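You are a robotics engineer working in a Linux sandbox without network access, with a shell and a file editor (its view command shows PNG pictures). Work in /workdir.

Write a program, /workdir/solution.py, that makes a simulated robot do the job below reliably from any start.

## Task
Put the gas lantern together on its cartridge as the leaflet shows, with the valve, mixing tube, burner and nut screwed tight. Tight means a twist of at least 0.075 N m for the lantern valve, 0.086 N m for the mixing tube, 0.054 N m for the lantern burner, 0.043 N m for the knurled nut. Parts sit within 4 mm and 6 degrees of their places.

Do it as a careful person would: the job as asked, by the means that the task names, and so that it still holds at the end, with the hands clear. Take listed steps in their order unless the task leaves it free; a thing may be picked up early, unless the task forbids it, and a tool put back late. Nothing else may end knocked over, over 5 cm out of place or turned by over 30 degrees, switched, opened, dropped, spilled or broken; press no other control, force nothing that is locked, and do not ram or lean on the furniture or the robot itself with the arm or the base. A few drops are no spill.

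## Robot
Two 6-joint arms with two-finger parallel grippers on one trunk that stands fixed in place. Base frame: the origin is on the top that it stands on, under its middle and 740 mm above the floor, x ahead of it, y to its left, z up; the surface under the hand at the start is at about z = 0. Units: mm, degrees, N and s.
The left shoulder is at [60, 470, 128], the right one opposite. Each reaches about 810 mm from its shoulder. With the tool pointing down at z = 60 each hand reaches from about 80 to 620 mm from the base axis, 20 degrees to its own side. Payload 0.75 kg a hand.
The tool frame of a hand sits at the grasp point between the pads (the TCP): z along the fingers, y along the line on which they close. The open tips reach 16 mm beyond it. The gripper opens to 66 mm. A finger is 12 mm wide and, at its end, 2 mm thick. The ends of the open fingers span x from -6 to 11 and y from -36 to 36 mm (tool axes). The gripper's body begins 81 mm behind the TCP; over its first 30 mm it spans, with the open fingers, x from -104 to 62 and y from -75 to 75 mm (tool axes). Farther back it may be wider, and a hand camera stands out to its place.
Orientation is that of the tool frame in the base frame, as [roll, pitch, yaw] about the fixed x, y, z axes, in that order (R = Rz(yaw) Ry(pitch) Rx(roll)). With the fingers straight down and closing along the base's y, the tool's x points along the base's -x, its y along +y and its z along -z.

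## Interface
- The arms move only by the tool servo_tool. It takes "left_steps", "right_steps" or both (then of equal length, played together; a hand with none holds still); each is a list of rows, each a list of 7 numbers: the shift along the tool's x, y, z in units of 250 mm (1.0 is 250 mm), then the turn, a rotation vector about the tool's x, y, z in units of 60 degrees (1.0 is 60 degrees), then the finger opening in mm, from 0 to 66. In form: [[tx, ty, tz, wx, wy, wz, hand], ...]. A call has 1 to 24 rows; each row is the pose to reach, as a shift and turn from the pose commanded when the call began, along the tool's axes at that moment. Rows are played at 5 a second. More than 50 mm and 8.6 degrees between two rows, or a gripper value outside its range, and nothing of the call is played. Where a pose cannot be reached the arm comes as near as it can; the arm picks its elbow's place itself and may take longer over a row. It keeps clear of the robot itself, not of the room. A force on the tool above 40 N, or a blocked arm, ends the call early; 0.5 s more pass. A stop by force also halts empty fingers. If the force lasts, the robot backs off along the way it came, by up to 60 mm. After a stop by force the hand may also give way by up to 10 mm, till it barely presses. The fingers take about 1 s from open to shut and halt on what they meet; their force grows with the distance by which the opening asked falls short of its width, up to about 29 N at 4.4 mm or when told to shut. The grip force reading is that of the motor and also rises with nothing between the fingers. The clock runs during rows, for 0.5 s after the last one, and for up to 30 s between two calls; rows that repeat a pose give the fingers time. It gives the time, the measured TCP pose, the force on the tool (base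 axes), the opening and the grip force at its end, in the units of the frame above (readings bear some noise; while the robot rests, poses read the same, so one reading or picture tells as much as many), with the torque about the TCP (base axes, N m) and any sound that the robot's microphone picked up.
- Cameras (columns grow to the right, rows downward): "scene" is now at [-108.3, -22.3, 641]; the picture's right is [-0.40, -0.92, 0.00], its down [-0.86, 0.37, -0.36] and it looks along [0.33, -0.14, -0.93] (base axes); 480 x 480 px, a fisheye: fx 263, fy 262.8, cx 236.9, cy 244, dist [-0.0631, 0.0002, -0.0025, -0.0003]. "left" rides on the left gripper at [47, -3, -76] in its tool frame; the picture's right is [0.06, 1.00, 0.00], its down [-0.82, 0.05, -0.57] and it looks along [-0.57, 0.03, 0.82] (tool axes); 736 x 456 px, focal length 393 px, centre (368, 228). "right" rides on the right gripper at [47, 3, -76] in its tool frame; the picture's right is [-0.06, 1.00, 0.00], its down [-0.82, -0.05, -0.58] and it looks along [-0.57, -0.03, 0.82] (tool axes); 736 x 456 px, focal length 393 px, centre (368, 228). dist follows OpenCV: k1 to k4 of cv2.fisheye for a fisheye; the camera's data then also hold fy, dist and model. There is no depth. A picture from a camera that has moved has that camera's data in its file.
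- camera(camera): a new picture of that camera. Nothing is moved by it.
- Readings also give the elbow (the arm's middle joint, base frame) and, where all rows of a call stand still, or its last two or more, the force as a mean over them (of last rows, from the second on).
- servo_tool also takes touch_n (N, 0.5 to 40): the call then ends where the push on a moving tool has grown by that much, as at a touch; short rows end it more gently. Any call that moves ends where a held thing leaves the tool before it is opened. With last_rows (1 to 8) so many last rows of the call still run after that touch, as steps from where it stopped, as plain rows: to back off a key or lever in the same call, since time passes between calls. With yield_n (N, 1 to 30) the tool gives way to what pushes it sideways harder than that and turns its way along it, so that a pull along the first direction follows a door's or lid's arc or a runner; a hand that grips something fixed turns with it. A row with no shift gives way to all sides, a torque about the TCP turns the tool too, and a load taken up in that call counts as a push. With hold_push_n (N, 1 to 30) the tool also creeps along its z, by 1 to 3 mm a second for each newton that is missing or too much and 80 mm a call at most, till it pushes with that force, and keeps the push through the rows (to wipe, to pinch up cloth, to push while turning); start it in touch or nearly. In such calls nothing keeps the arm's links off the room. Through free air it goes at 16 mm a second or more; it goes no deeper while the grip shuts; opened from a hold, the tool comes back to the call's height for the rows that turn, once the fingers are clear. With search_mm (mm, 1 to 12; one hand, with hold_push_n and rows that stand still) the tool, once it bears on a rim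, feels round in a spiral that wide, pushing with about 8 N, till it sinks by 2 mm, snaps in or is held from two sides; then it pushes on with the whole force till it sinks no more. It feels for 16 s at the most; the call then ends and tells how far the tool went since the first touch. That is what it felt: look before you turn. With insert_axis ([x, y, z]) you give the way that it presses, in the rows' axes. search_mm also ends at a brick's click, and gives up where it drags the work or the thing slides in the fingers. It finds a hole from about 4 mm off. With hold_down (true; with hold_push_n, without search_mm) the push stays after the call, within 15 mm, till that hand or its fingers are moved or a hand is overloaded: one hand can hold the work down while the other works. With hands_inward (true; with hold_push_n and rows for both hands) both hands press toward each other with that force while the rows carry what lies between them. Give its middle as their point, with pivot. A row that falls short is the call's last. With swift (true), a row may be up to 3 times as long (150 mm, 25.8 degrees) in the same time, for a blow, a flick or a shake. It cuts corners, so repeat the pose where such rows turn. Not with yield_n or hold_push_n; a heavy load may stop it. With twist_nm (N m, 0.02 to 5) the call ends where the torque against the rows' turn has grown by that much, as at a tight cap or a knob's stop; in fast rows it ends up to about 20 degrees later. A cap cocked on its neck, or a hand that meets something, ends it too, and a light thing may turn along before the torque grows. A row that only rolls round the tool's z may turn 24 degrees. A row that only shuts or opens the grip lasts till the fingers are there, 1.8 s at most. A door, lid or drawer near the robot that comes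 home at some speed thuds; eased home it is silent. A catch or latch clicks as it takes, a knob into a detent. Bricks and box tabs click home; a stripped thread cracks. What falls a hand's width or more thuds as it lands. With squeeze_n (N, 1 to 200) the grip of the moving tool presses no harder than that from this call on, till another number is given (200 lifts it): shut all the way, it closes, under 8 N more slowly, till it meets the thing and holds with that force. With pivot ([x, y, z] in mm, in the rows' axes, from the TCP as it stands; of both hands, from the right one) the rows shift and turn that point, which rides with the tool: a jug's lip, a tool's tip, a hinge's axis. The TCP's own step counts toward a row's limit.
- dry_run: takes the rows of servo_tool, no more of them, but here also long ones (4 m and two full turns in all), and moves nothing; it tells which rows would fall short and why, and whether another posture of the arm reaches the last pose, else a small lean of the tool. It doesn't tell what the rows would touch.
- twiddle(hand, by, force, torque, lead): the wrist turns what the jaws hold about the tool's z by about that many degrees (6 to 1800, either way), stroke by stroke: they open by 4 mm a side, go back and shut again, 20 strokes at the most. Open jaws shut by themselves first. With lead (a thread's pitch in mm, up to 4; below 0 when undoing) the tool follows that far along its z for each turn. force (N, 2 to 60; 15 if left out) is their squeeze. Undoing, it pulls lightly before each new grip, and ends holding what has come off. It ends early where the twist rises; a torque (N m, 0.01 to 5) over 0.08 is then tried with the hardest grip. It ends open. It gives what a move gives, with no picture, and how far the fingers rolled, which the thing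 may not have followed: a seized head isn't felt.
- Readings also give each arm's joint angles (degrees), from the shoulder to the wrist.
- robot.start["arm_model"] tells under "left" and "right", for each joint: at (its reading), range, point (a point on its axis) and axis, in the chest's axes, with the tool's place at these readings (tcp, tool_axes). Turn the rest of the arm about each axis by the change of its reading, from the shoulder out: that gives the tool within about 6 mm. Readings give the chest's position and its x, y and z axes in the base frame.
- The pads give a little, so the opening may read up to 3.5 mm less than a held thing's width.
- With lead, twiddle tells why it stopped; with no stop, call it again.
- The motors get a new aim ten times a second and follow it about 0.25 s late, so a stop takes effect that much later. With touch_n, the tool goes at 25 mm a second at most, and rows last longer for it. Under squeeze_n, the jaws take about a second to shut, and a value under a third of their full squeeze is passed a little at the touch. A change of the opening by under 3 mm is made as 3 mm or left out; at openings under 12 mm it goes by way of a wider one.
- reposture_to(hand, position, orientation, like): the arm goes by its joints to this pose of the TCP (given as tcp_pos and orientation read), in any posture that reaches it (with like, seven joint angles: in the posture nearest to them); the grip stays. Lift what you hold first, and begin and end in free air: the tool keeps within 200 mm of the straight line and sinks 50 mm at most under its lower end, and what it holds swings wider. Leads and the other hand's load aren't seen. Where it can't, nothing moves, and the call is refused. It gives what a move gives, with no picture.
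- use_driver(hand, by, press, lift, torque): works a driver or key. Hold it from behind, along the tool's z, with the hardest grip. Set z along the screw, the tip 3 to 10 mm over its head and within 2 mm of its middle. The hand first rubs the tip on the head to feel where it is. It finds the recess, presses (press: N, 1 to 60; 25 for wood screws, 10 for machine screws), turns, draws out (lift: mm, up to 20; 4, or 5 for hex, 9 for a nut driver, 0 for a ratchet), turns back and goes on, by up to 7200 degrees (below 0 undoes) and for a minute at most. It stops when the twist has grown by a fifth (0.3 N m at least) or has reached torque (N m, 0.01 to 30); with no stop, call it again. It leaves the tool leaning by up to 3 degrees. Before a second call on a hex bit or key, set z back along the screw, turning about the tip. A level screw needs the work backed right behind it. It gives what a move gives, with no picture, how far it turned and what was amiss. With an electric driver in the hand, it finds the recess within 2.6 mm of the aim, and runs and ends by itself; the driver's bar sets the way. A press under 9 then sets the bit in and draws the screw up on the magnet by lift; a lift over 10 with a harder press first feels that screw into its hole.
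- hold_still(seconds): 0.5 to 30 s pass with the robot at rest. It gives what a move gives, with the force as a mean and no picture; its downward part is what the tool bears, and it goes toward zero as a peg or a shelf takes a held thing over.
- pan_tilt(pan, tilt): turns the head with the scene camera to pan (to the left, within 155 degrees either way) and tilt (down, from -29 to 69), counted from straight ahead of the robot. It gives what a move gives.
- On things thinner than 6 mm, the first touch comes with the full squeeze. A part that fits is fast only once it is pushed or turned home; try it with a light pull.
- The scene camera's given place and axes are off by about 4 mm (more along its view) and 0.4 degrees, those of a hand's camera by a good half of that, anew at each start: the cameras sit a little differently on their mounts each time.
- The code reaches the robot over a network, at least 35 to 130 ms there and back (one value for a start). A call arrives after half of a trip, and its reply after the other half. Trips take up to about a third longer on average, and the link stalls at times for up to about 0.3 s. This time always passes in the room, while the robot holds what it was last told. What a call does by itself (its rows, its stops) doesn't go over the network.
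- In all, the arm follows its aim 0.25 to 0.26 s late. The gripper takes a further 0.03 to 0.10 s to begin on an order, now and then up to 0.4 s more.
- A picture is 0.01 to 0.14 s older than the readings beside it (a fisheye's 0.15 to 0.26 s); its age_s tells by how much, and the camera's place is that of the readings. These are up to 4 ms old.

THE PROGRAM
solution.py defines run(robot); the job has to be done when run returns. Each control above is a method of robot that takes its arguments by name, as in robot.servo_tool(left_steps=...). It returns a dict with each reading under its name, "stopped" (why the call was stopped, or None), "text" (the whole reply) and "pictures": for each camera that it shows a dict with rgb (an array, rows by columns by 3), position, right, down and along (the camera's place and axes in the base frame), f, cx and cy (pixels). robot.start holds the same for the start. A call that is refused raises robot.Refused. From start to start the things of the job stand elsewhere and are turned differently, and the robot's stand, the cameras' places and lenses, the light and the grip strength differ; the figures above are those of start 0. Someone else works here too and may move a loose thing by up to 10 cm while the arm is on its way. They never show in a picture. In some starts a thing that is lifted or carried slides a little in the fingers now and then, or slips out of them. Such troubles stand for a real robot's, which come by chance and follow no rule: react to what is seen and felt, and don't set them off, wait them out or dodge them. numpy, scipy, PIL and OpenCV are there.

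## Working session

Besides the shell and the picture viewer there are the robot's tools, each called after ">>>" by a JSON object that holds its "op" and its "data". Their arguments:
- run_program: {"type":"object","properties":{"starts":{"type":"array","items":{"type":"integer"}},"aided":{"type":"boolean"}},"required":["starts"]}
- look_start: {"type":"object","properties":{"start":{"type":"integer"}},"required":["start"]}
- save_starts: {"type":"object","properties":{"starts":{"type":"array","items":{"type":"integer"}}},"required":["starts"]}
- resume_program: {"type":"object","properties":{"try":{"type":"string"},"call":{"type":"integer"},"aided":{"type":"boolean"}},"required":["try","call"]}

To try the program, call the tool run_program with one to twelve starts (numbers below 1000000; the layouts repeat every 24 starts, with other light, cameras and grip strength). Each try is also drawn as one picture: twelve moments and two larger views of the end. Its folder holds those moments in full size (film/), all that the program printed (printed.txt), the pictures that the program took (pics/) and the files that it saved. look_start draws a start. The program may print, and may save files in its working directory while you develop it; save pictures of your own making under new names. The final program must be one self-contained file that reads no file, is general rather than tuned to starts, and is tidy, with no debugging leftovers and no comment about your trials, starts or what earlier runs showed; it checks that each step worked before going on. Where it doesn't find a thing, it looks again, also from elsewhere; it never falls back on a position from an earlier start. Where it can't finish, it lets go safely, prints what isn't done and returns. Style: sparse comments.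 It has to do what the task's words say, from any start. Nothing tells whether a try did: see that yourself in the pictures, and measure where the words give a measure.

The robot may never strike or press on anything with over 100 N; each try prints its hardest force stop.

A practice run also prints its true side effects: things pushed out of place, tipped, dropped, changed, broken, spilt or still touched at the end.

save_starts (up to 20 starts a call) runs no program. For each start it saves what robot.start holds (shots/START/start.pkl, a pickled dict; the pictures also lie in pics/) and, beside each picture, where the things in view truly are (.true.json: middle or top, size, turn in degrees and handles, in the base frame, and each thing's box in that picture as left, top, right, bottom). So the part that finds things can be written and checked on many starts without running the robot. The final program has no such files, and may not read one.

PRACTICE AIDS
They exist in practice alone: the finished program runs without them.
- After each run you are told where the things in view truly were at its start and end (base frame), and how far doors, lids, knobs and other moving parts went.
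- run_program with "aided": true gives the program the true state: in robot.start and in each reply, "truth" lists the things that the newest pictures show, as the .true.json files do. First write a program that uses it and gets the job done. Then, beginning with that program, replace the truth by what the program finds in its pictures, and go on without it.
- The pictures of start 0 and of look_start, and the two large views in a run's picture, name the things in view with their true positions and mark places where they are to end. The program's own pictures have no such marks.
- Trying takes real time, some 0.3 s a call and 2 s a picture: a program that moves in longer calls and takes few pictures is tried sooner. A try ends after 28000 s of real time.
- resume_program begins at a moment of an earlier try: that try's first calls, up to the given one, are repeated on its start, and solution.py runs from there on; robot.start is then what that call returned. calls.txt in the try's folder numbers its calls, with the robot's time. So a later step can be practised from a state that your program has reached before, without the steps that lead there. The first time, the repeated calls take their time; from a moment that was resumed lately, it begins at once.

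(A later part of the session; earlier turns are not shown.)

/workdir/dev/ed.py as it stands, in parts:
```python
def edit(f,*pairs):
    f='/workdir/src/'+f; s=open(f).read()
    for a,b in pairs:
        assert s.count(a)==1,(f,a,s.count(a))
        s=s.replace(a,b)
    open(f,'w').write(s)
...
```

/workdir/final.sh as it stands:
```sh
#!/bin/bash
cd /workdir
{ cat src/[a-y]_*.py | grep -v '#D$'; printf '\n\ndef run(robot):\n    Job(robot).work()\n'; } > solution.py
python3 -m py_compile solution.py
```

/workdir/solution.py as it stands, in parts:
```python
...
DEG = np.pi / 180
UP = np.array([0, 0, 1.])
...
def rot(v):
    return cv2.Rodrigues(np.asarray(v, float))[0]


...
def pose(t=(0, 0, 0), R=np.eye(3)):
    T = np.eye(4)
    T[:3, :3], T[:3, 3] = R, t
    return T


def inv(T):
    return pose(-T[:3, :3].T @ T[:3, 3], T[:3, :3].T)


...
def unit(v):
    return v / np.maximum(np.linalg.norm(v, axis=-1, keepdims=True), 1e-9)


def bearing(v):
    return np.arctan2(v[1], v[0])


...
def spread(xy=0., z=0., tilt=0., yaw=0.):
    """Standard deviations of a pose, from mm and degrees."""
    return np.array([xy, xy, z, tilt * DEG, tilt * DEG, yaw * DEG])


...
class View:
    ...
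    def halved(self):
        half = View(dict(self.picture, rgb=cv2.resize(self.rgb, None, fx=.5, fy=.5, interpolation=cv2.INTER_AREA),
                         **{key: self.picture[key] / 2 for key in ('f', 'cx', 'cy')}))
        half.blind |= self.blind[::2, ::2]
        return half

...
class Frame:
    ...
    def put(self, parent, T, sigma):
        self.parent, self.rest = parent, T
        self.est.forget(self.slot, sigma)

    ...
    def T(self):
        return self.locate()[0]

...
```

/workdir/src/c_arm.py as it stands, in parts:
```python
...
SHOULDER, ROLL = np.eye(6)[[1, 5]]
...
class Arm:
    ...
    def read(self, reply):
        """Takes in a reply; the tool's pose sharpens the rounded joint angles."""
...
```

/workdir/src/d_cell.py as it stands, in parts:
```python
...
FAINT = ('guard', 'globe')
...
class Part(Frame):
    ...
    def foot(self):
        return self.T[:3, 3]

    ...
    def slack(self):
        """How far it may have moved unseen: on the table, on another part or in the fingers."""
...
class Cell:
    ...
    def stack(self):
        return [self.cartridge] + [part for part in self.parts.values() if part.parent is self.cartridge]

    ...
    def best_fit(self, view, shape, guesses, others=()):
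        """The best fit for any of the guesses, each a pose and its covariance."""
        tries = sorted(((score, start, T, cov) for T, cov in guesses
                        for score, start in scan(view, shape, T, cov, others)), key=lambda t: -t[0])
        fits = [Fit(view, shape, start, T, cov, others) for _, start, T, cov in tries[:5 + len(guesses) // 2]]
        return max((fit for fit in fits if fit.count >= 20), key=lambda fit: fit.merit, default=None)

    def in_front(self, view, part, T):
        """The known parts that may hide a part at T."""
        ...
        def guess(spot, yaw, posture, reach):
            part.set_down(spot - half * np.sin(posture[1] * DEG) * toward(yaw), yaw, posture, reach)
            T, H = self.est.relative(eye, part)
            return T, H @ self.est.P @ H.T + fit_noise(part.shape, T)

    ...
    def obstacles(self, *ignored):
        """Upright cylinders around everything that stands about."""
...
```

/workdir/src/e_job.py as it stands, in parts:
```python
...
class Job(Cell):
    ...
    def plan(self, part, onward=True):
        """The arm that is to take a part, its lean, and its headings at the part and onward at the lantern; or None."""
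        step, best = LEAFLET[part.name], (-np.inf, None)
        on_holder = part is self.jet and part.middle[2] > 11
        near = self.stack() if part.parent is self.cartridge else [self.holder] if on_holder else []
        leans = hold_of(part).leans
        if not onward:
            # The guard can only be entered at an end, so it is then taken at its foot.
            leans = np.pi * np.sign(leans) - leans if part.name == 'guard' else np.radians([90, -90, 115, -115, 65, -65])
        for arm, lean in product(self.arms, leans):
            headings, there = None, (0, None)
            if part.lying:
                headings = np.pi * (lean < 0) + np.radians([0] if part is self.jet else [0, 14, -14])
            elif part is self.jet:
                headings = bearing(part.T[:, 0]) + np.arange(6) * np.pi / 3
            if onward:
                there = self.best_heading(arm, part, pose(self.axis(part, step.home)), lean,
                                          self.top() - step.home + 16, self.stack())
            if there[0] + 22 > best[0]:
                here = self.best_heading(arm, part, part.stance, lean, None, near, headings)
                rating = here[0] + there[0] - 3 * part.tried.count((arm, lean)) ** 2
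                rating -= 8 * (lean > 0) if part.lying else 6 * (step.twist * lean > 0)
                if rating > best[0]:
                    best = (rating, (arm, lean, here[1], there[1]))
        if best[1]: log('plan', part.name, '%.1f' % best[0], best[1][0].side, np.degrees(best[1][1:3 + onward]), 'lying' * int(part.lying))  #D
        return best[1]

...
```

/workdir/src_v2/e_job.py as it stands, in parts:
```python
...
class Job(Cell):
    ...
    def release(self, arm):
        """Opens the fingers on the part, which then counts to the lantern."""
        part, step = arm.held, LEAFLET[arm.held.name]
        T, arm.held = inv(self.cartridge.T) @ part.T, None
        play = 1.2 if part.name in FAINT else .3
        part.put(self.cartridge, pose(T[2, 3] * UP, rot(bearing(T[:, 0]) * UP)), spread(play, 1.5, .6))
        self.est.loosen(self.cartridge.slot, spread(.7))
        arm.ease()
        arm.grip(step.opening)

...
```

```bash
cd /workdir && sed -n 300,560p src/e_job.py; cat src/z_debug.py; cat dev/x6.py; cat lg.sh
```

```text
        part.lose()

    def lay_out(self, arm):
        """Lays a load down in the open, with its top toward the arm as nearly as can be."""
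        obstacles, hull, was = self.obstacles(), self.hull(arm), arm.taken @ arm.held.local
        centred, best = pose(apply(was, arm.held.shape.height / 2 * UP) * [-1, -1, 0]) @ arm.taken, -np.inf
        for reach, radial, turn in product((360, 320, 400), range(-90, 91, 10), range(90, 271, 30)):
            spot, yaw = arm.shoulder * [1, 1, 0] + reach * toward(radial * DEG), (radial + turn) * DEG
            T = pose(spot, rot((yaw - bearing(was[:, 2])) * UP)) @ centred
            room = self.room(np.vstack([apply(T, hull), spot + 50 * UP + 110 * toward(yaw)]), obstacles)
            rating = min(room, 60) - abs(turn - 190) / 5
            if (rating > best and 50 < spot[0] < 380 and abs(spot[1]) < 380
                    and all(arm.solve(raised(T, z)) is not None for z in (0, 30))):
                best, arm.taken = rating, T
        self.put_back(arm)

    # ---- placing

    def lower(self, arm, part):
        """Brings the held part down the lantern's axis till it rests."""
        step, shift = LEAFLET[part.name], FEELERS[0]

        def aim(z):
            return self.holding(arm, self.axis(part, z) + shift, arm.heading)

        self.travel(arm, self.vantage(arm, arm.within_reach(aim(self.top() + 14)), arm.heading))
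        held, lantern = self.watch(arm, part)
        show(self, arm, 'vantage %s %s' % (held, lantern))  #D
        if not (held or part.name in FAINT):
            part.misses += 1
            raise Trouble('it is not seen in the hand')
        if not (lantern or self.refound):
            self.cartridge.lose()
            self.refound = True
            raise Trouble('the lantern is not where it was')
        self.lift_off(arm)
        arm.glide(arm.within_reach(aim(self.top() + 11)))
        for gate in step.gates:
            through = max(gate - 4.5, (gate + step.rest) / 2)
            if part.foot[2] > gate + 16:
                arm.glide(aim(gate + 6), 6)
            for shift in FEELERS:
                self.watch(arm, part)
                arm.poise(aim(gate), part.local[:3, 3])
                arm.sink(part.foot[2] - max(gate - 7.5, step.rest), 1)
                show(self, arm, 'gate')  #D
                if abs(arm.width - arm.grasp) > 2:
                    raise Trouble('it was wrenched in the fingers')
                if part.foot[2] < through:
                    break
                arm.glide(aim(gate + 5))
            else:
                raise Trouble('it does not go on')
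        if not (self.watch(arm, part)[0] or part.name in FAINT) or part.foot[2] > through + 1:
            raise Trouble('it slid in the fingers')
        if part.foot[2] > step.rest + 12:
            shift = FEELERS[0]
            arm.glide(aim(step.rest + 6), 6)
            arm.poise(aim(step.rest), part.local[:3, 3], tries=1)
        arm.sink(max(part.foot[2] - step.rest, 0), 2.5)
        part.turned, self.refound = 0., False
        show(self, arm, 'rests')  #D

    def release(self, arm, z=None):
        """Opens the fingers on the part, which then counts to the lantern, at the height z if that is known."""
        part = arm.held
        T, arm.held = inv(self.cartridge.T) @ part.T, None
        foot = (z or T[2, 3]) * UP if np.hypot(*T[:2, 3]) < 22 else T[:3, 3]
        part.put(self.cartridge, pose(foot, rot(bearing(T[:, 0]) * UP)), spread(1.2 if part.name in FAINT else .3, 1.5, .6))
        self.est.loosen(self.cartridge.slot, spread(.7))
        arm.ease(fully=True)
        arm.grip(arm.hold.opening)

    def leave(self, arm):
        clear = min(arm.held.shape.height - arm.hold.tips, 50) + 22
        self.release(arm)
        self.withdraw(arm, clear)

    def stroke(self, arm, part):
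        """Turns the held part on; tells whether it got 'tight', 'slips' at the thread's end, or is still 'free'."""
        step = LEAFLET[part.name]
        pace = (9 if part.turned < step.turns - 1.4 else 4) * DEG
        # Under a harder push the fingers would creep down the short nut onto the hood.
        push = 2.5 if part.name == 'nut' and part.turned > 1 else 6
        arm.sink(0, push)
        while arm.rolled < 147 * DEG and arm.roll(150 * DEG - arm.rolled, pace, twist_nm=.06):
            # Pressing keeps the cartridge from turning along.
            arm.sink(0, 14)
            firm, twists = arm.roll(13 * DEG, DEG, twist_nm=max(1.25 * step.twist, .06)), []
            arm.sink(0, 14)
            for _ in range(3):
                arm.roll(1.2 * DEG)
                twists.append(arm.twist())
            show(self, arm, 'twists %s %s lag %.2f' % (firm, np.array(twists) * 1e3, (arm.aim - arm.q)[5] / DEG))  #D
            if firm and max(twists) > step.twist + .025:
                return 'tight'
            if np.mean(twists) > .065:
                return 'slips'
            arm.ease()
            arm.sink(0, push)
        show(self, arm, 'stroke lag %.2f' % ((arm.aim - arm.q)[5] / DEG))  #D
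        return 'free'

    def screw(self, arm, part):
        """Turns a part that rests on its thread clockwise till it is tight; gives the arm that did it."""
        step, results = LEAFLET[part.name], []
        if arm.held and not (np.abs(part.local[:2, 2]).max() < 1.5 * DEG and abs(part.local[0, 3]) < 2):
            self.leave(arm)
        if not arm.held:
            _, heading, arm = max(((*self.best_heading(arm, part, part.stance, 0, 6, self.stack()), arm)
                                   for arm in self.arms), key=lambda choice: choice[0])
            if heading is None:
                raise Trouble('no arm can turn it')
            self.straddle(arm, part, heading, 0)
            self.close_on(arm, part, heading, 0)
        while True:
            begin, z = arm.rolled, part.foot[2]
            try:
                results.append(self.stroke(arm, part))
            finally:
                turns = (arm.rolled - begin) / (2 * np.pi)
                part.turned += turns
                self.release(arm, max(z - turns, step.home))
            # A stop before the thread's end has to be met again with a new grip.
            needed = 1 if part.turned > step.turns - .8 else 2
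            tight = results[-needed:] == ['tight'] * needed or results.count('slips') == 3
            log('   turned %.2f of %.1f' % (part.turned, step.turns), results[-1])  #D
            if tight or len(results) > step.turns + 6:
                break
            arm.roll(-168 * DEG - arm.rolled)
            self.watch(arm, part)
            log('   now at', part.local[:3, 3], tru(part.name), tru('cartridge'))  #D
            self.close_on(arm, part, heading_of(arm.at(arm.q)), 0)
        self.withdraw(arm, min(part.shape.height - arm.hold.tips, 50) + 22)
        if not tight:
            raise Trouble('it does not get tight')
        return arm

    def sits(self, part, top):
        """Tells whether a part is known to be on the lantern's axis, between its home and the height top."""
        T = part.local
        return (part.parent is self.cartridge and LEAFLET[part.name].home - 2.6 < T[2, 3] < top + 2.6
                and np.hypot(*T[:2, 3]) < 3.2 and T[2, 2] > np.cos(4 * DEG))

    def inspect(self, arm, part):
        """Looks at a part on the lantern, from other sides too if need be; tells whether it is home."""
        step, seen = LEAFLET[part.name], False
        for spins in (None, (0, 25, -25), (45, 25), (-45, -25)):
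            distance = 165 + self.top() - part.middle[2] + part.shape.radius / 2
            if spins is None or self.face(arm, part.middle, distance, spins, (15, 30, 45, 60)):
                if self.watch(arm, part)[0]:
                    seen = True
                    log('inspect', part.local[:3, 3] - step.home * UP, np.degrees(part.local[:2, 2]), tru(part.name), tru('cartridge'))  #D
                    if self.sits(part, step.home):
                        return True
        if not seen:
            part.lose()
        return False

    # ---- the whole

    def search(self, needed):
        """Looks for all parts that are not known, if one of them is needed now or has hardly been looked for."""
        missing = [part for part in self.parts.values() if not part.found and part.parent is None
                   and not (part is self.holder and self.jet.done)]
        if not any(part in needed or part.searches < 2 for part in missing):
            return
        for arm in self.arms:
            self.park(arm)
        self.overview(missing)
        for arm in self.arms:
            if not arm.calibrated:
                self.calibrate(arm)
        self.survey([part for part in missing if part.name != 'globe'])
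        self.survey([part for part in missing if part.name == 'globe'])
        for part in missing:
            part.searches += 1
        if self.jet in missing and not self.jet.found and self.jet.searches > 1:
            # It may have dropped back into its holder.
            self.stow_jet()
        state(self)  #D

    def mount(self, part):
        step = LEAFLET[part.name]
        self.search([self.cartridge, part, part.parent])
        if not self.cartridge.found:
            raise Trouble('the cartridge was not found')
        if not (self.holder if part.parent is self.holder else part).found:
            raise Trouble('it was not found')
        arm = next((arm for arm in self.arms if arm.held), None)
        if self.sits(part, step.rest):
            arm = part.tried[-1][0]
        else:
            arm = arm or self.take(part)
            self.lower(arm, part)
            if not step.twist:
                self.leave(arm)
        if step.twist:
            arm = self.screw(arm, part)
        if not self.inspect(arm, part):
            raise Trouble('it does not sit right')
        part.done = True

    def recover(self, afresh):
        """Frees the hands after a step has failed; a load that is still held is put back if afresh."""
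        for arm in self.arms:
            part = arm.held
            if part is None:
                continue
            over = self.over_lantern(part)
            if arm.width > max(arm.grasp - 5, arm.grasp / 2):
                arm.grasp = arm.width
                if over:
                    self.lift_off(arm)
                if afresh or arm.heading is None:
                    self.put_back(arm)
                continue
            self.leave(arm)
            if over:
                part.put(self.cartridge, pose(LEAFLET[part.name].rest * UP), spread(.5, 1.5, .6))
                self.inspect(arm, part)
            else:
                part.lose()

    def assemble(self, part):
        """Mounts a part, trying again after each trouble."""
        for attempt in range(10):
            try:
                if attempt:
                    self.recover(attempt % 3 == 0 and part is not self.jet)
                self.mount(part)
                checkpoint(self, part.name)  #D
                return
            except Trouble as trouble:
                print('%s: %s' % (part.name, trouble))
                trouble_seen(self, part.name, trouble)  #D

    def finish(self):
        """Lets go of what is still held and takes the hands away."""
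        for _ in range(3):
            try:
                self.recover(True)
                for arm in self.arms:
                    self.park(arm)
                return
            except Trouble as trouble:
                print('clearing up: %s' % trouble)

    def work(self):
        for name in LEAFLET:
            if not self.parts[name].done:
                self.assemble(self.parts[name])
            if not self.parts[name].done:
                break
        self.finish()
        left = [name for name in LEAFLET if not self.parts[name].done]
        print('Not done: ' + ', '.join(left) if left else 'The lantern is put together.')


# ================================================================ debug only
import pickle, time, os
np.set_printoptions(suppress=True, precision=2, linewidth=220)
NAMES={'cartridge':'gas cartridge','valve':'lantern valve','holder':'jet holder','seat':'globe seat','tube':'mixing tube','burner':'lantern burner','mantle':'mesh mantle','guard':'wire guard','globe':'glass globe','shield':'heat shield','hood':'lantern hood','nut':'knurled nut','jet':'gas jet'}
LOGF=open('log.txt','w')
def log(*a):
    print('[%d]'%Spy.n,*a,file=LOGF,flush=True)
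POSEF=open('poses.txt','w')
class Spy:
    side='left'; n=0; pic=0; truth={}
    def __init__(s,r): s.r=r; s.start=r.start; s.Refused=r.Refused; s.take(r.start)
    def take(s,out):
        for t in out.get('truth') or []: Spy.truth[t['name']]=dict(t,call=Spy.n)
    def __getattr__(s,k):
        f=getattr(s.r,k)
        def call(**kw):
            out=f(**kw); Spy.n+=1; s.take(out)
            if k=='camera': Spy.pic+=1
            else:
                side='right' if 'right_steps' in kw else 'left' if 'left_steps' in kw else Spy.side; Spy.side=side
                import sys
                print(Spy.n,side[0],'<'.join(sys._getframe(i).f_code.co_name for i in (2,3,4)),out[side+'_tcp_pos'],out[side+'_orientation'],'F',out[side+'_ft_force'],'w',out[side+'_gripper_width'],file=POSEF,flush=True)
                extra=[l for l in out['text'].split('\n') if l and (l.split(':')[0] not in out or 'reach' in l or 'sound' in l.split(':')[0])]
                if extra or out.get('stopped'): log('   REPLY',k,(out.get('stopped') or '')[:90],[e[:200] for e in extra])
            return out
        return call
def tru(name):
    t=Spy.truth.get(NAMES[name]); return t and 'T(%s z%s y%s t%s @%s)'%(t['centre'][:2],t['foot_top_z'],t['yaw'],t['tilt'],t['call'])
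_snap=Cell.snap; _best=Cell.best_fit; _absorb=Filter.absorb
CUR={}
def flush():
    if CUR: cv2.imwrite('v%03d.jpg'%CUR['n'],CUR['im'][...,::-1],[cv2.IMWRITE_JPEG_QUALITY,75]); CUR.clear()
def snap(self,arm):
    flush(); return _snap(self,arm)
def best_fit(self,view,shape,guesses,others=(),**kw):
    t0=time.process_time(); fit=_best(self,view,shape,guesses,others,**kw); name=next((n for n,s in SHAPES.items() if s is shape),'fingers')
    if view.size[0]<400: return fit
    if not CUR: CUR.update(n=Spy.n,im=cv2.resize(np.clip(view.rgb*1.3,0,255).astype(np.uint8),None,fx=2,fy=2,interpolation=cv2.INTER_CUBIC))
    if fit:
        X,u,_,seen=view.outline(shape,fit.T,4,others)
        for x in (u[seen]+.5)*2-.5: cv2.circle(CUR['im'],(int(x[0]*8),int(x[1]*8)),7,(255,0,255) if fit.score>.4 else (0,255,255),-1,cv2.LINE_AA,3)
        fit.tag='%s score %.2f n %d share %.2f d %.0f (%.1fs)'%(name,fit.score,fit.count,fit.share,np.linalg.norm(fit.T[:3,3]),time.process_time()-t0)
        if name!='fingers': log('   fit',fit.tag)
    else: log('   fit',name,'none')
    return fit
def absorb(self,eye,frame,fit,noise,gate=np.inf):
    T=self.relative(eye,frame)[0]; ok=_absorb(self,eye,frame,fit,noise,gate); d=gap(self.relative(eye,frame)[0],T); R=eye.T[:3,:3]
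    if hasattr(frame,'name') or not ok: log('      ->',getattr(frame,'name',fit.tag),ok,'surprise %.1f'%self.surprise,'moved',R@d[:3],R@d[3:]/DEG)
    return ok
Cell.snap=snap; Cell.best_fit=best_fit; Filter.absorb=absorb
def state(c):
    if not hasattr(c,'told'):
        c.told=1
        for a in c.arms:
            k=np.r_[1,1,1,[1/DEG]*3]
            log(a.side,'off',c.est.x[a.slot]/DEG,'base',c.est.x[a.base.slot]*k,'eye',c.est.x[a.eye.slot]*k)
    out=[]
    for p in c.parts.values():
        t=Spy.truth.get(NAMES[p.name])
        if p.parent is None and not p.found: out.append(p.name+' MISSING '+str(tru(p.name)))
        elif p.parent is None and t and np.linalg.norm(p.middle[:2]-t['centre'][:2])>16: out.append('%s WRONG %s %s'%(p.name,p.middle[:2],tru(p.name)))
        elif p.lying: out.append('%s LYING %s'%(p.name,p.middle[:2]))
    log('STATE',*out)
def checkpoint(c,tag):
    r=c.robot; c.robot=None
    views=[a.view for a in c.arms]; first=c.first; c.first=first and first.picture
    for a in c.arms: a.view=None; a.robot=None; a.reply={k:v for k,v in a.reply.items() if k!='pictures'}
    class P(pickle.Pickler):
        def persistent_id(s,o):
            if isinstance(o,type) and o.__name__ in ('Cell','Job','Arm','Part','Frame','Filter','Hold'): return 'c:'+o.__name__
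            for n,sh in SHAPES.items():
                if o is sh: return 's:'+n
    with open('cp_%s.pkl'%tag,'wb') as f: P(f).dump((Spy.n,c))
    log('CHECKPOINT',tag); c.robot=r; c.first=first
    for a,v in zip(c.arms,views): a.robot=r; a.view=v
def restore(data,robot):
    import io,base64,zlib
    class U(pickle.Unpickler):
        def persistent_load(s,k): return globals()[k[2:]] if k[0]=='c' else SHAPES[k[2:]]
    Spy.n,c=U(io.BytesIO(zlib.decompress(base64.b64decode(data)))).load(); c.robot=robot
    for a in c.arms: a.robot=robot
    if getattr(c,'first',None): c.first=View(c.first)
    return c
def show(c,arm,tag=''):
    r=arm.reply; s=arm.side
    f=(arm.held.foot if arm.held else arm.at(arm.q)[:3,3])-c.cartridge.foot
    log(tag,'foot',f,'lag1 %.1f'%((arm.aim-arm.q)[1]/DEG),'q6 %.1f'%(arm.q[5]/DEG),'Mz',r[s+'_wrist_torque'][2],'w',arm.width,*(['in',arm.held.local[:3,3],np.degrees(np.arcsin(arm.held.local[:2,2])),tru(arm.held.name)] if arm.held and 'vantage' in tag else []))
def trouble_seen(c,name,trouble):
    import traceback
    log('TROUBLE',name,trouble,'<',' '.join(f.name for f in traceback.extract_tb(trouble.__traceback__)),'w',[a.width for a in c.arms])
    if Spy.truth:
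        c.robot.camera(camera='scene'); log('   truth',tru(name),tru('cartridge'))
def run(robot):
    robot=Spy(robot)
    try:
        c=restore(CP,robot) if 'CP' in globals() else Job(robot)
        for a in c.arms:
            if a.held and a.view is None:
                a.view=View(robot.start['pictures'][a.side]); a.view.arm=a; a.view.cover([apply(inv(a.eye.local), o) for o in Fingers(a.width).outlines])
        if 'patch' in globals(): patch(c)
        c.work()
        robot.camera(camera='scene')
        log('END',[n for n in LEAFLET if not c.parts[n].done],'cpu',time.process_time())
    finally: flush()
#!/bin/bash
# lg.sh run_start [from-pattern] [exclude] [width]
d=/workdir/runs/${1/_/_start}
sed -n "/${2:-.}/,\$p" $d/log.txt | sed 's/  */ /g; s/\[ /[/g; s/\.0,/,/g; s/\.0\]/]/g; s/; the commanded pose.*//' | grep -v -E -- "${3:-fit|->|poise|travel| off |CHECK|STATE$|now at}" | cut -c1-${4:-190}
```

```bash
cd /workdir && rm -rf src_v6 && cp -r src src_v6 && grep -n -v '#D$' src/[a-y]_*.py | awk -F: '{l=$0; sub(/^[^:]*:[^:]*:/,"",l); if (length(l)>120) print $0}'; cat dev/ed.py; cat dev/x6.py; cat dev/miss.py
```

```text
src/c_arm.py:30:        self.points, self.axes = np.array(model['point'])[self.JOINTS] + chest, unit(np.array(model['axis'])[self.JOINTS])
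src/c_arm.py:189:            self.aim = self.aim + .8 * (self.q - hover) / [1, 1, loose, 1, loose, 1] * (1 - SHOULDER * (.6 if rows else 1))
src/d_cell.py:182:            swung = [inv(eye.local) @ pose(14 * UP, rot([0, a * DEG, 0])) @ pose(-14 * UP) @ part.local for a in (20, -20)]
src/d_cell.py:183:            far = self.best_fit(view.halved(), part.shape, [(S, cov + 12 * slack @ slack.T) for S in [T] + swung * held],
src/d_cell.py:214:            posture = min(postures, key=lambda p: abs(p[0] - T[2, 3]) + abs(p[1] - np.arccos(T[2, 2].clip(-1, 1)) / DEG))
src/d_cell.py:224:            ways = product(yaw + np.radians([0, 6, -6, 180, 174, 186]), postures[1:]) if posture[1] else [(yaw, posture)]
src/d_cell.py:225:            fit = self.best_fit(view, part.shape, [guess(spot, *way, 3) for way in ways], self.in_front(view, part, fit.T))
src/d_cell.py:257:        screens = self.obstacles(*(part for part in self.parts.values() if part not in self.stack() or not self.cartridge.found))
src/d_cell.py:267:                leads = [(score + (.1 if np.linalg.norm(spot - part.last) < 125 else -.15), spot) for score, spot in leads]
src/d_cell.py:398:            way = np.vstack([np.linspace(a, b, int(np.abs(b - a).max() / (3 * DEG)) + 2)[1:] for a, b in zip(path, path[1:])])
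src/e_job.py:133:            leans = np.pi * np.sign(leans) - leans if part.name == 'guard' else np.radians([90, -90, 115, -115, 65, -65])
src/e_job.py:368:        part.put(self.cartridge, pose(foot, rot(bearing(T[:, 0]) * UP)), spread(1.2 if part.name in FAINT else .3, 1.5, .6))
def edit(f,*pairs):
    f='/workdir/src/'+f; s=open(f).read()
    for a,b in pairs:
        assert s.count(a)==1,(f,a,s.count(a))
        s=s.replace(a,b)
    open(f,'w').write(s)
def between(f,a,b,new):
    f='/workdir/src/'+f; s=open(f).read(); i=s.index(a); j=s.index(b,i)
    open(f,'w').write(s[:i]+new+s[j:])
def run(robot):
    robot=Spy(robot)
    try:
        c=restore(CP,robot) if 'CP' in globals() else Job(robot)
        for a in c.arms:
            if a.held and a.view is None:
                a.view=View(robot.start['pictures'][a.side]); a.view.arm=a; a.view.cover([apply(inv(a.eye.local), o) for o in Fingers(a.width).outlines])
        if 'patch' in globals(): patch(c)
        c.work()
        robot.camera(camera='scene')
        log('END',[n for n in LEAFLET if not c.parts[n].done],'cpu',time.process_time())
    finally: flush()
import re,glob,sys,collections
for f in sorted(glob.glob(sys.argv[1])):
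    calls=collections.OrderedDict(); cur=None; phase=''
    L=open(f).read().split('\n'); out=[]; sur=[]
    for l in L:
        m=re.match(r'\[(\d+)\]\s+(.*)',l)
        if not m: continue
        n,t=int(m.group(1)),m.group(2)
        if t.startswith('plan '): cur=t.split()[1]; phase='take'
        if t.startswith('held'): phase='carry'
        if t.startswith('gate'): phase='gate'
        if t.startswith('rests'): phase='rest'
        if t.startswith('TROUBLE') or t.startswith('CHECKPOINT '+str(cur)) and 'held' not in t: phase='x'
        c=calls.setdefault(n,dict(fit={},ok=set(),cur=cur,phase=phase))
        m=re.match(r'fit (\w+) score ([\d.]+) n (\d+)',t)
        if m: c['fit'].setdefault(m.group(1),[]).append((float(m.group(2)),int(m.group(3))))
        m=re.match(r'-> (\w+) (True|False) surprise ([\d.]+) moved \[(.*?)\]',t)
        if m and m.group(2)=='True':
            if m.group(1) in c.get('no',()) and m.group(1)!=cur and phase!='x': sur.append('%d:%s(%s/%s)n%d k%d %.1f'%(n,m.group(1),cur,phase,c['fit'][m.group(1)][-1][1],len(c['ok']-{cur}),max(abs(float(v)) for v in m.group(4).split())))
            c['ok'].add(m.group(1))
        elif m: c.setdefault('no',set()).add(m.group(1))
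    for n,c in calls.items():
        if c['cur'] in c['fit'] and c['cur'] not in c['ok'] and c['phase'] in('carry','gate') and c['cur']!='globe': out.append('%d:%s/%s%s'%(n,c['cur'],c['phase'],c['fit'][c['cur']][0][0]))
    print(f[5:-8],'MISS',' '.join(out)[:300],'\n     JUMP',' '.join(sur)[:400])
```

```bash
cd /workdir && cat > /tmp/e1.py <<'EOF'
exec(open('dev/ed.py').read())
edit('c_arm.py',
("""        self.points, self.axes = np.array(model['point'])[self.JOINTS] + chest, unit(np.array(model['axis'])[self.JOINTS])
""","""        self.points = np.array(model['point'])[self.JOINTS] + chest
        self.axes = unit(np.array(model['axis'])[self.JOINTS])
"""),
("""            self.aim = self.aim + .8 * (self.q - hover) / [1, 1, loose, 1, loose, 1] * (1 - SHOULDER * (.6 if rows else 1))
""","""            self.aim = self.aim + .8 * (self.q - hover) * [1, .4 if rows else 0, 1 / loose, 1, 1 / loose, 1]
"""))
edit('d_cell.py',
("""            swung = [inv(eye.local) @ pose(14 * UP, rot([0, a * DEG, 0])) @ pose(-14 * UP) @ part.local for a in (20, -20)]
            far = self.best_fit(view.halved(), part.shape, [(S, cov + 12 * slack @ slack.T) for S in [T] + swung * held],
                                others)
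""","""            swung = [inv(eye.local) @ pose(14 * UP, rot([0, a * DEG, 0])) @ pose(-14 * UP) @ part.local
                     for a in (20, -20) if held]
            guesses = [(S, cov + 12 * slack @ slack.T) for S in [T] + swung]
            far = self.best_fit(view.halved(), part.shape, guesses, others)
"""),
("""            posture = min(postures, key=lambda p: abs(p[0] - T[2, 3]) + abs(p[1] - np.arccos(T[2, 2].clip(-1, 1)) / DEG))
""","""            tilt = np.arccos(T[2, 2].clip(-1, 1)) / DEG
            posture = min(postures, key=lambda p: abs(p[0] - T[2, 3]) + abs(p[1] - tilt))
"""),
("""            ways = product(yaw + np.radians([0, 6, -6, 180, 174, 186]), postures[1:]) if posture[1] else [(yaw, posture)]
            fit = self.best_fit(view, part.shape, [guess(spot, *way, 3) for way in ways], self.in_front(view, part, fit.T))
""","""            yaws = yaw + np.radians([0, 6, -6, 180, 174, 186])
            ways = product(yaws, postures[1:]) if posture[1] else [(yaw, posture)]
            guesses = [guess(spot, *way, 3) for way in ways]
            fit = self.best_fit(view, part.shape, guesses, self.in_front(view, part, fit.T))
"""),
("""        screens = self.obstacles(*(part for part in self.parts.values() if part not in self.stack() or not self.cartridge.found))
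""","""        lantern = self.stack() if self.cartridge.found else []
        screens = self.obstacles(*(part for part in self.parts.values() if part not in lantern))
"""),
("""                leads = [(score + (.1 if np.linalg.norm(spot - part.last) < 125 else -.15), spot) for score, spot in leads]
""","""                leads = [(score + (.1 if np.linalg.norm(spot - part.last) < 125 else -.15), spot)
                         for score, spot in leads]
"""),
("""            way = np.vstack([np.linspace(a, b, int(np.abs(b - a).max() / (3 * DEG)) + 2)[1:] for a, b in zip(path, path[1:])])
""","""            way = np.vstack([np.linspace(a, b, int(np.abs(b - a).max() / (3 * DEG)) + 2)[1:]
                             for a, b in zip(path, path[1:])])
"""))
edit('e_job.py',
("""        if not onward:
            # The guard can only be entered at an end, so it is then taken at its foot.
            leans = np.pi * np.sign(leans) - leans if part.name == 'guard' else np.radians([90, -90, 115, -115, 65, -65])
""","""        if not onward and part.name == 'guard':
            # The guard can only be entered at an end, so it is then taken at its foot.
            leans = np.pi * np.sign(leans) - leans
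        elif not onward:
            leans = np.radians([90, -90, 115, -115, 65, -65])
"""),
("""        part.put(self.cartridge, pose(foot, rot(bearing(T[:, 0]) * UP)), spread(1.2 if part.name in FAINT else .3, 1.5, .6))
""","""        play = 1.2 if part.name in FAINT else .3
        part.put(self.cartridge, pose(foot, rot(bearing(T[:, 0]) * UP)), spread(play, 1.5, .6))
"""))
EOF
python3 /tmp/e1.py && ./final.sh && awk 'length>120' solution.py | wc -l && wc -l solution.py && ./build.sh src/z_debug.py dev/x6.py
```

```text
0
1745 solution.py
```

>>> {"op": "run_program", "data": {"starts": [46,44,36,47,48,49,50,51,52,53,54,55], "aided": true}}

```text
start 46: the program ran to its end; ended at 1765 s after 829 calls; force stops 0; side effects: none; picture: runs/047_start46/film.png
truly, at the start (base frame, mm): globe seat middle [6.0, 296.0, 8.0], turned -78.0 degrees; mesh mantle middle [108.0, 318.0, 15.0], turned -121.0 degrees; wire guard middle [248.0, -131.0, 36.0], turned -102.0 degrees; glass globe middle [275.0, -296.0, 50.0], turned -113.0 degrees; heat shield middle [127.0, -142.0, 7.0], turned -112.0 degrees; lantern hood middle [47.0, -270.0, 13.0], turned -92.0 degrees; lantern valve middle [45.0, 188.0, 22.0], turned -115.0 degrees; mixing tube middle [354.0, 58.0, 28.0], turned -96.0 degrees; lantern burner middle [195.0, 329.0, 47.0], turned -68.0 degrees; knurled nut middle [156.0, -259.0, 10.0], turned -110.0 degrees; gas cartridge middle [178.0, 0.0, 48.0], turned -90.0 degrees; lantern leaflet middle [466.0, -205.0, 133.0], turned -85.0 degrees; jet holder middle [241.0, 142.0, 6.0], turned -79.0 degrees
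truly, at the end (base frame, mm): globe seat middle [170.0, 5.0, 124.0], turned -55.0 degrees; wire guard middle [171.0, 4.0, 155.0], turned -87.0 degrees; glass globe middle [170.0, 4.0, 169.0], turned -82.0 degrees; lantern hood middle [170.0, 4.0, 237.0], turned -67.0 degrees; knurled nut middle [170.0, 4.0, 259.0], turned -114.0 degrees; lantern leaflet middle [466.0, -205.0, 133.0], turned -85.0 degrees; jet holder middle [240.0, 143.0, 6.0], turned -79.0 degrees
shield: stopped in row 10 (right hand): the held thing left the tool; the commanded pose is now the measured one
nut: stopped in row 5 (right hand): the held thing left the tool; the commanded pose is now the measured one
The lantern is put together.

start 44: the program ran to its end; ended at 1451 s after 688 calls; force stops 0; side effects: none; picture: runs/047_start44/film.png
truly, at the start (base frame, mm): globe seat middle [31.0, 298.0, 8.0], turned -124.0 degrees; mesh mantle middle [170.0, 277.0, 15.0], turned -105.0 degrees; wire guard middle [298.0, -154.0, 36.0], turned -114.0 degrees; glass globe middle [288.0, -286.0, 50.0], turned -74.0 degrees; heat shield middle [168.0, -125.0, 7.0], turned -92.0 degrees; lantern hood middle [129.0, -284.0, 13.0], turned -102.0 degrees; lantern valve middle [85.0, 188.0, 22.0], turned -84.0 degrees; mixing tube middle [328.0, 130.0, 28.0], turned -63.0 degrees; lantern burner middle [219.0, 258.0, 47.0], turned -67.0 degrees; knurled nut middle [75.0, -128.0, 10.0], turned -86.0 degrees; lantern leaflet middle [496.0, -314.0, 133.0], turned -85.0 degrees; gas cartridge middle [178.0, 0.0, 48.0], turned -90.0 degrees; jet holder middle [167.0, 133.0, 6.0], turned -125.0 degrees
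truly, at the end (base frame, mm): globe seat middle [169.0, 2.0, 124.0], turned 120.0 degrees; wire guard middle [169.0, 0.0, 155.0], turned -125.0 degrees; glass globe middle [168.0, 2.0, 169.0], turned -38.0 degrees; lantern hood middle [169.0, 1.0, 237.0], turned -54.0 degrees; knurled nut middle [169.0, 2.0, 259.0], turned -114.0 degrees; lantern leaflet middle [496.0, -314.0, 133.0], turned -85.0 degrees; jet holder middle [167.0, 135.0, 6.0], turned -125.0 degrees
The lantern is put together.

start 36: the program ran to its end; ended at 1468 s after 697 calls; force stops 0; side effects: none; picture: runs/047_start36/film.png
truly, at the start (base frame, mm): globe seat middle [64.0, 313.0, 8.0], turned -110.0 degrees; mesh mantle middle [117.0, 213.0, 15.0], turned -108.0 degrees; wire guard middle [310.0, -75.0, 36.0], turned -78.0 degrees; glass globe middle [239.0, -301.0, 50.0], turned -96.0 degrees; heat shield middle [64.0, -165.0, 7.0], turned -57.0 degrees; lantern hood middle [51.0, -314.0, 13.0], turned -69.0 degrees; lantern valve middle [26.0, 165.0, 22.0], turned -68.0 degrees; mixing tube middle [360.0, 55.0, 28.0], turned -108.0 degrees; lantern burner middle [231.0, 284.0, 47.0], turned -77.0 degrees; knurled nut middle [38.0, -66.0, 10.0], turned -90.0 degrees; jet holder middle [211.0, 154.0, 6.0], turned -123.0 degrees; gas cartridge middle [178.0, 0.0, 48.0], turned -90.0 degrees; lantern leaflet middle [415.0, -395.0, 133.0], turned -90.0 degrees
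truly, at the end (base frame, mm): globe seat middle [174.0, 4.0, 124.0], turned -74.0 degrees; wire guard middle [174.0, 3.0, 155.0], turned -82.0 degrees; glass globe middle [174.0, 4.0, 169.0], turned -67.0 degrees; lantern hood middle [175.0, 3.0, 237.0], turned 134.0 degrees; mixing tube middle [174.0, 4.0, 147.0], turned -144.0 degrees; knurled nut middle [174.0, 4.0, 259.0], turned -138.0 degrees; lantern leaflet middle [415.0, -395.0, 133.0], turned -90.0 degrees; jet holder middle [209.0, 156.0, 6.0], turned -123.0 degrees
The lantern is put together.

start 47: the program ran to its end; ended at 1441 s after 706 calls; force stops 0; side effects: none; picture: runs/047_start47/film.png
truly, at the start (base frame, mm): globe seat middle [93.0, 308.0, 8.0], turned -83.0 degrees; mesh mantle middle [198.0, 297.0, 15.0], turned -112.0 degrees; wire guard middle [295.0, -164.0, 36.0], turned -83.0 degrees; glass globe middle [305.0, -280.0, 50.0], turned -52.0 degrees; heat shield middle [178.0, -197.0, 7.0], turned -75.0 degrees; lantern hood middle [17.0, -282.0, 13.0], turned -122.0 degrees; lantern valve middle [41.0, 172.0, 22.0], turned -108.0 degrees; mixing tube middle [345.0, 44.0, 28.0], turned -121.0 degrees; lantern burner middle [329.0, 167.0, 47.0], turned -107.0 degrees; knurled nut middle [5.0, -134.0, 10.0], turned -81.0 degrees; gas cartridge middle [178.0, 0.0, 48.0], turned -90.0 degrees; jet holder middle [178.0, 209.0, 6.0], turned -81.0 degrees; lantern leaflet middle [483.0, -351.0, 133.0], turned -93.0 degrees
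truly, at the end (base frame, mm): globe seat middle [174.0, 3.0, 124.0], turned -69.0 degrees; wire guard middle [175.0, 4.0, 155.0], turned -94.0 degrees; glass globe middle [174.0, 4.0, 169.0], turned -14.0 degrees; lantern hood middle [174.0, 3.0, 237.0], turned 152.0 degrees; knurled nut middle [174.0, 4.0, 259.0], turned -125.0 degrees; lantern leaflet middle [483.0, -351.0, 133.0], turned -93.0 degrees; jet holder middle [178.0, 211.0, 6.0], turned -81.0 degrees
The lantern is put together.

start 48: the program ran to its end; ended at 1844 s after 892 calls; force stops 0; side effects: none; picture: runs/047_start48/film.png
truly, at the start (base frame, mm): globe seat middle [1.0, 225.0, 8.0], turned -90.0 degrees; mesh mantle middle [272.0, 276.0, 15.0], turned -87.0 degrees; wire guard middle [267.0, -214.0, 36.0], turned -82.0 degrees; glass globe middle [265.0, -318.0, 50.0], turned -88.0 degrees; heat shield middle [125.0, -134.0, 7.0], turned -90.0 degrees; lantern hood middle [150.0, -314.0, 13.0], turned -77.0 degrees; lantern valve middle [93.0, 201.0, 22.0], turned -87.0 degrees; mixing tube middle [265.0, 188.0, 28.0], turned -87.0 degrees; lantern burner middle [356.0, 257.0, 47.0], turned -89.0 degrees; knurled nut middle [13.0, -180.0, 10.0], turned -110.0 degrees; lantern leaflet middle [433.0, -369.0, 133.0], turned -89.0 degrees; gas cartridge middle [178.0, 0.0, 48.0], turned -90.0 degrees; jet holder middle [169.0, 204.0, 6.0], turned -77.0 degrees
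truly, at the end (base frame, mm): globe seat middle [171.0, 0.0, 124.0], turned -66.0 degrees; wire guard middle [173.0, 0.0, 155.0], turned -24.0 degrees; glass globe middle [171.0, 1.0, 169.0], turned -48.0 degrees; lantern hood middle [171.0, 0.0, 237.0], turned -147.0 degrees; mixing tube middle [171.0, 0.0, 147.0], turned -124.0 degrees; knurled nut middle [171.0, 0.0, 259.0], turned -152.0 degrees; lantern leaflet middle [433.0, -369.0, 133.0], turned -89.0 degrees; jet holder middle [168.0, 206.0, 6.0], turned -76.0 degrees
globe: it does not go on
globe: it does not go on
The lantern is put together.

start 49: the program ran to its end; ended at 1540 s after 737 calls; force stops 0; side effects: none; picture: runs/047_start49/film.png
truly, at the start (base frame, mm): globe seat middle [85.0, 311.0, 8.0], turned -91.0 degrees; mesh mantle middle [234.0, 211.0, 15.0], turned -96.0 degrees; wire guard middle [264.0, -137.0, 36.0], turned -88.0 degrees; glass globe middle [211.0, -285.0, 50.0], turned -59.0 degrees; heat shield middle [121.0, -165.0, 7.0], turned -87.0 degrees; lantern hood middle [5.0, -291.0, 13.0], turned -85.0 degrees; lantern valve middle [87.0, 164.0, 22.0], turned -79.0 degrees; mixing tube middle [278.0, 149.0, 28.0], turned -63.0 degrees; lantern burner middle [385.0, 172.0, 47.0], turned -90.0 degrees; knurled nut middle [0.0, -161.0, 10.0], turned -101.0 degrees; gas cartridge middle [178.0, 0.0, 48.0], turned -90.0 degrees; lantern leaflet middle [452.0, -228.0, 133.0], turned -80.0 degrees; jet holder middle [165.0, 122.0, 6.0], turned -96.0 degrees
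truly, at the end (base frame, mm): globe seat middle [170.0, 1.0, 124.0], turned -64.0 degrees; wire guard middle [169.0, 2.0, 155.0], turned -43.0 degrees; glass globe middle [170.0, 1.0, 169.0], turned -34.0 degrees; lantern hood middle [169.0, 1.0, 237.0], turned 169.0 degrees; knurled nut middle [169.0, 1.0, 259.0], turned -126.0 degrees; lantern leaflet middle [452.0, -228.0, 133.0], turned -80.0 degrees; jet holder middle [165.0, 125.0, 6.0], turned -96.0 degrees
mantle: it is not where it was
The lantern is put together.

start 50: the program ran to its end; ended at 1523 s after 719 calls; force stops 0; side effects: none; picture: runs/047_start50/film.png
truly, at the start (base frame, mm): globe seat middle [12.0, 214.0, 8.0], turned -75.0 degrees; mesh mantle middle [102.0, 313.0, 15.0], turned -57.0 degrees; wire guard middle [241.0, -128.0, 36.0], turned -112.0 degrees; glass globe middle [251.0, -295.0, 50.0], turned -66.0 degrees; heat shield middle [129.0, -80.0, 7.0], turned -103.0 degrees; lantern hood middle [87.0, -234.0, 13.0], turned -61.0 degrees; lantern valve middle [-13.0, 113.0, 22.0], turned -70.0 degrees; mixing tube middle [265.0, 229.0, 28.0], turned -63.0 degrees; lantern burner middle [237.0, 337.0, 47.0], turned -77.0 degrees; knurled nut middle [22.0, -134.0, 10.0], turned -103.0 degrees; lantern leaflet middle [462.0, -256.0, 133.0], turned -102.0 degrees; jet holder middle [190.0, 199.0, 6.0], turned -101.0 degrees; gas cartridge middle [178.0, 50.0, 48.0], turned -90.0 degrees
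truly, at the end (base frame, mm): globe seat middle [174.0, 50.0, 124.0], turned -66.0 degrees; wire guard middle [175.0, 49.0, 155.0], turned -108.0 degrees; glass globe middle [173.0, 49.0, 169.0], turned -34.0 degrees; lantern hood middle [173.0, 49.0, 237.0], turned -88.0 degrees; mixing tube middle [174.0, 50.0, 147.0], turned -143.0 degrees; knurled nut middle [174.0, 50.0, 259.0], turned -136.0 degrees; lantern leaflet middle [462.0, -256.0, 133.0], turned -102.0 degrees; jet holder middle [190.0, 202.0, 6.0], turned -101.0 degrees
The lantern is put together.

start 51: the program ran to its end; ended at 1498 s after 720 calls; force stops 0; side effects: none; picture: runs/047_start51/film.png
truly, at the start (base frame, mm): globe seat middle [43.0, 201.0, 8.0], turned -80.0 degrees; mesh mantle middle [269.0, 276.0, 15.0], turned -106.0 degrees; wire guard middle [345.0, -49.0, 36.0], turned -95.0 degrees; glass globe middle [268.0, -275.0, 50.0], turned -97.0 degrees; heat shield middle [118.0, -129.0, 7.0], turned -81.0 degrees; lantern hood middle [126.0, -314.0, 13.0], turned -120.0 degrees; lantern valve middle [54.0, 93.0, 22.0], turned -69.0 degrees; mixing tube middle [326.0, 98.0, 28.0], turned -62.0 degrees; lantern burner middle [368.0, 217.0, 47.0], turned -88.0 degrees; knurled nut middle [22.0, -94.0, 10.0], turned -126.0 degrees; lantern leaflet middle [442.0, -330.0, 133.0], turned -90.0 degrees; gas cartridge middle [178.0, 0.0, 48.0], turned -90.0 degrees; jet holder middle [140.0, 128.0, 6.0], turned -124.0 degrees
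truly, at the end (base frame, mm): globe seat middle [178.0, 8.0, 124.0], turned -81.0 degrees; wire guard middle [179.0, 9.0, 155.0], turned -127.0 degrees; glass globe middle [178.0, 8.0, 169.0], turned -74.0 degrees; lantern hood middle [178.0, 9.0, 237.0], turned 135.0 degrees; mixing tube middle [178.0, 8.0, 147.0], turned -116.0 degrees; knurled nut middle [178.0, 8.0, 259.0], turned -167.0 degrees; lantern leaflet middle [442.0, -330.0, 133.0], turned -90.0 degrees; jet holder middle [140.0, 128.0, 6.0], turned -124.0 degrees
The lantern is put together.

start 52: the program ran to its end; ended at 1847 s after 887 calls; force stops 0; side effects: none; picture: runs/047_start52/film.png
truly, at the start (base frame, mm): gas jet middle [262.0, 135.0, 15.0], turned -119.0 degrees; globe seat middle [64.0, 293.0, 8.0], turned -101.0 degrees; mesh mantle middle [145.0, 159.0, 15.0], turned -74.0 degrees; wire guard middle [242.0, -176.0, 36.0], turned -63.0 degrees; glass globe middle [197.0, -341.0, 50.0], turned -98.0 degrees; heat shield middle [138.0, -139.0, 7.0], turned -88.0 degrees; lantern hood middle [100.0, -290.0, 13.0], turned -90.0 degrees; lantern valve middle [-10.0, 95.0, 22.0], turned -58.0 degrees; mixing tube middle [340.0, 75.0, 28.0], turned -73.0 degrees; lantern burner middle [324.0, 174.0, 47.0], turned -69.0 degrees; knurled nut middle [60.0, -120.0, 10.0], turned -115.0 degrees; gas cartridge middle [178.0, 0.0, 48.0], turned -90.0 degrees; jet holder middle [262.0, 135.0, 6.0], turned -119.0 degrees; lantern leaflet middle [463.0, -200.0, 133.0], turned -96.0 degrees
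truly, at the end (base frame, mm): globe seat middle [172.0, 0.0, 124.0], turned -100.0 degrees; wire guard middle [174.0, 0.0, 155.0], turned -59.0 degrees; glass globe middle [172.0, -1.0, 169.0], turned -141.0 degrees; lantern hood middle [172.0, 0.0, 237.0], turned -167.0 degrees; knurled nut middle [172.0, 0.0, 259.0], turned -137.0 degrees; lantern leaflet middle [463.0, -200.0, 133.0], turned -96.0 degrees; jet holder middle [262.0, 136.0, 6.0], turned -119.0 degrees
mantle: stopped in row 5 (left hand): the held thing left the tool; the commanded pose is now the measured one
mantle: it slid in the fingers
mantle: it is not seen in the hand
globe: it does not go on
The lantern is put together.

start 53: the program ran to its end; ended at 1509 s after 713 calls; force stops 0; side effects: none; picture: runs/047_start53/film.png
truly, at the start (base frame, mm): globe seat middle [83.0, 300.0, 8.0], turned -119.0 degrees; mesh mantle middle [266.0, 235.0, 15.0], turned -106.0 degrees; wire guard middle [339.0, -54.0, 36.0], turned -78.0 degrees; glass globe middle [292.0, -322.0, 50.0], turned -91.0 degrees; heat shield middle [198.0, -135.0, 7.0], turned -58.0 degrees; lantern hood middle [63.0, -281.0, 13.0], turned -106.0 degrees; lantern valve middle [75.0, 143.0, 22.0], turned -70.0 degrees; mixing tube middle [350.0, 43.0, 28.0], turned -98.0 degrees; lantern burner middle [380.0, 151.0, 47.0], turned -103.0 degrees; knurled nut middle [48.0, -114.0, 10.0], turned -75.0 degrees; lantern leaflet middle [500.0, -277.0, 133.0], turned -91.0 degrees; gas cartridge middle [178.0, 0.0, 48.0], turned -90.0 degrees; jet holder middle [164.0, 181.0, 6.0], turned -117.0 degrees
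truly, at the end (base frame, mm): globe seat middle [170.0, 0.0, 124.0], turned -95.0 degrees; wire guard middle [170.0, -1.0, 155.0], turned -93.0 degrees; glass globe middle [170.0, 1.0, 169.0], turned -47.0 degrees; lantern hood middle [170.0, 1.0, 237.0], turned -49.0 degrees; mixing tube middle [170.0, 0.0, 147.0], turned -122.0 degrees; knurled nut middle [170.0, 0.0, 259.0], turned -93.0 degrees; lantern leaflet middle [500.0, -277.0, 133.0], turned -91.0 degrees; jet holder middle [164.0, 181.0, 6.0], turned -117.0 degrees
The lantern is put together.

start 54: the program ran to its end; ended at 1563 s after 740 calls; force stops 0; side effects: none; picture: runs/047_start54/film.png
truly, at the start (base frame, mm): globe seat middle [62.0, 292.0, 8.0], turned -96.0 degrees; mesh mantle middle [42.0, 174.0, 15.0], turned -84.0 degrees; wire guard middle [332.0, -91.0, 36.0], turned -115.0 degrees; glass globe middle [286.0, -293.0, 50.0], turned -65.0 degrees; heat shield middle [155.0, -189.0, 7.0], turned -82.0 degrees; lantern hood middle [-6.0, -268.0, 13.0], turned -89.0 degrees; lantern valve middle [51.0, 110.0, 22.0], turned -123.0 degrees; mixing tube middle [259.0, 138.0, 28.0], turned -103.0 degrees; lantern burner middle [330.0, 169.0, 47.0], turned -88.0 degrees; knurled nut middle [17.0, -101.0, 10.0], turned -70.0 degrees; gas cartridge middle [178.0, 0.0, 48.0], turned -90.0 degrees; jet holder middle [169.0, 131.0, 6.0], turned -98.0 degrees; lantern leaflet middle [504.0, -331.0, 133.0], turned -92.0 degrees
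truly, at the end (base frame, mm): globe seat middle [172.0, 4.0, 124.0], turned -96.0 degrees; wire guard middle [171.0, 4.0, 155.0], turned -140.0 degrees; glass globe middle [171.0, 5.0, 169.0], turned -30.0 degrees; lantern hood middle [171.0, 5.0, 237.0], turned -123.0 degrees; mixing tube middle [172.0, 4.0, 147.0], turned -142.0 degrees; knurled nut middle [172.0, 4.0, 259.0], turned -64.0 degrees; lantern leaflet middle [504.0, -331.0, 133.0], turned -92.0 degrees; jet holder middle [169.0, 134.0, 6.0], turned -98.0 degrees
The lantern is put together.

start 55: the program ran to its end; ended at 1669 s after 790 calls; force stops 0; side effects: none; picture: runs/047_start55/film.png
truly, at the start (base frame, mm): globe seat middle [58.0, 208.0, 8.0], turned -83.0 degrees; mesh mantle middle [247.0, 329.0, 15.0], turned -110.0 degrees; wire guard middle [231.0, -132.0, 36.0], turned -89.0 degrees; glass globe middle [229.0, -270.0, 50.0], turned -100.0 degrees; heat shield middle [97.0, -104.0, 7.0], turned -84.0 degrees; lantern hood middle [23.0, -223.0, 13.0], turned -101.0 degrees; lantern valve middle [-10.0, 100.0, 22.0], turned -97.0 degrees; mixing tube middle [227.0, 185.0, 28.0], turned -79.0 degrees; lantern burner middle [379.0, 211.0, 47.0], turned -108.0 degrees; knurled nut middle [30.0, -130.0, 10.0], turned -104.0 degrees; lantern leaflet middle [424.0, -235.0, 133.0], turned -90.0 degrees; gas cartridge middle [178.0, 50.0, 48.0], turned -90.0 degrees; jet holder middle [158.0, 261.0, 6.0], turned -90.0 degrees
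truly, at the end (base frame, mm): globe seat middle [174.0, 51.0, 124.0], turned -78.0 degrees; wire guard middle [174.0, 50.0, 155.0], turned -84.0 degrees; glass globe middle [174.0, 52.0, 169.0], turned -73.0 degrees; lantern hood middle [173.0, 52.0, 237.0], turned -123.0 degrees; mixing tube middle [173.0, 51.0, 147.0], turned -135.0 degrees; knurled nut middle [173.0, 51.0, 259.0], turned -144.0 degrees; jet holder middle [158.0, 261.0, 6.0], turned -90.0 degrees; lantern leaflet middle [424.0, -235.0, 133.0], turned -90.0 degrees
The lantern is put together.
```

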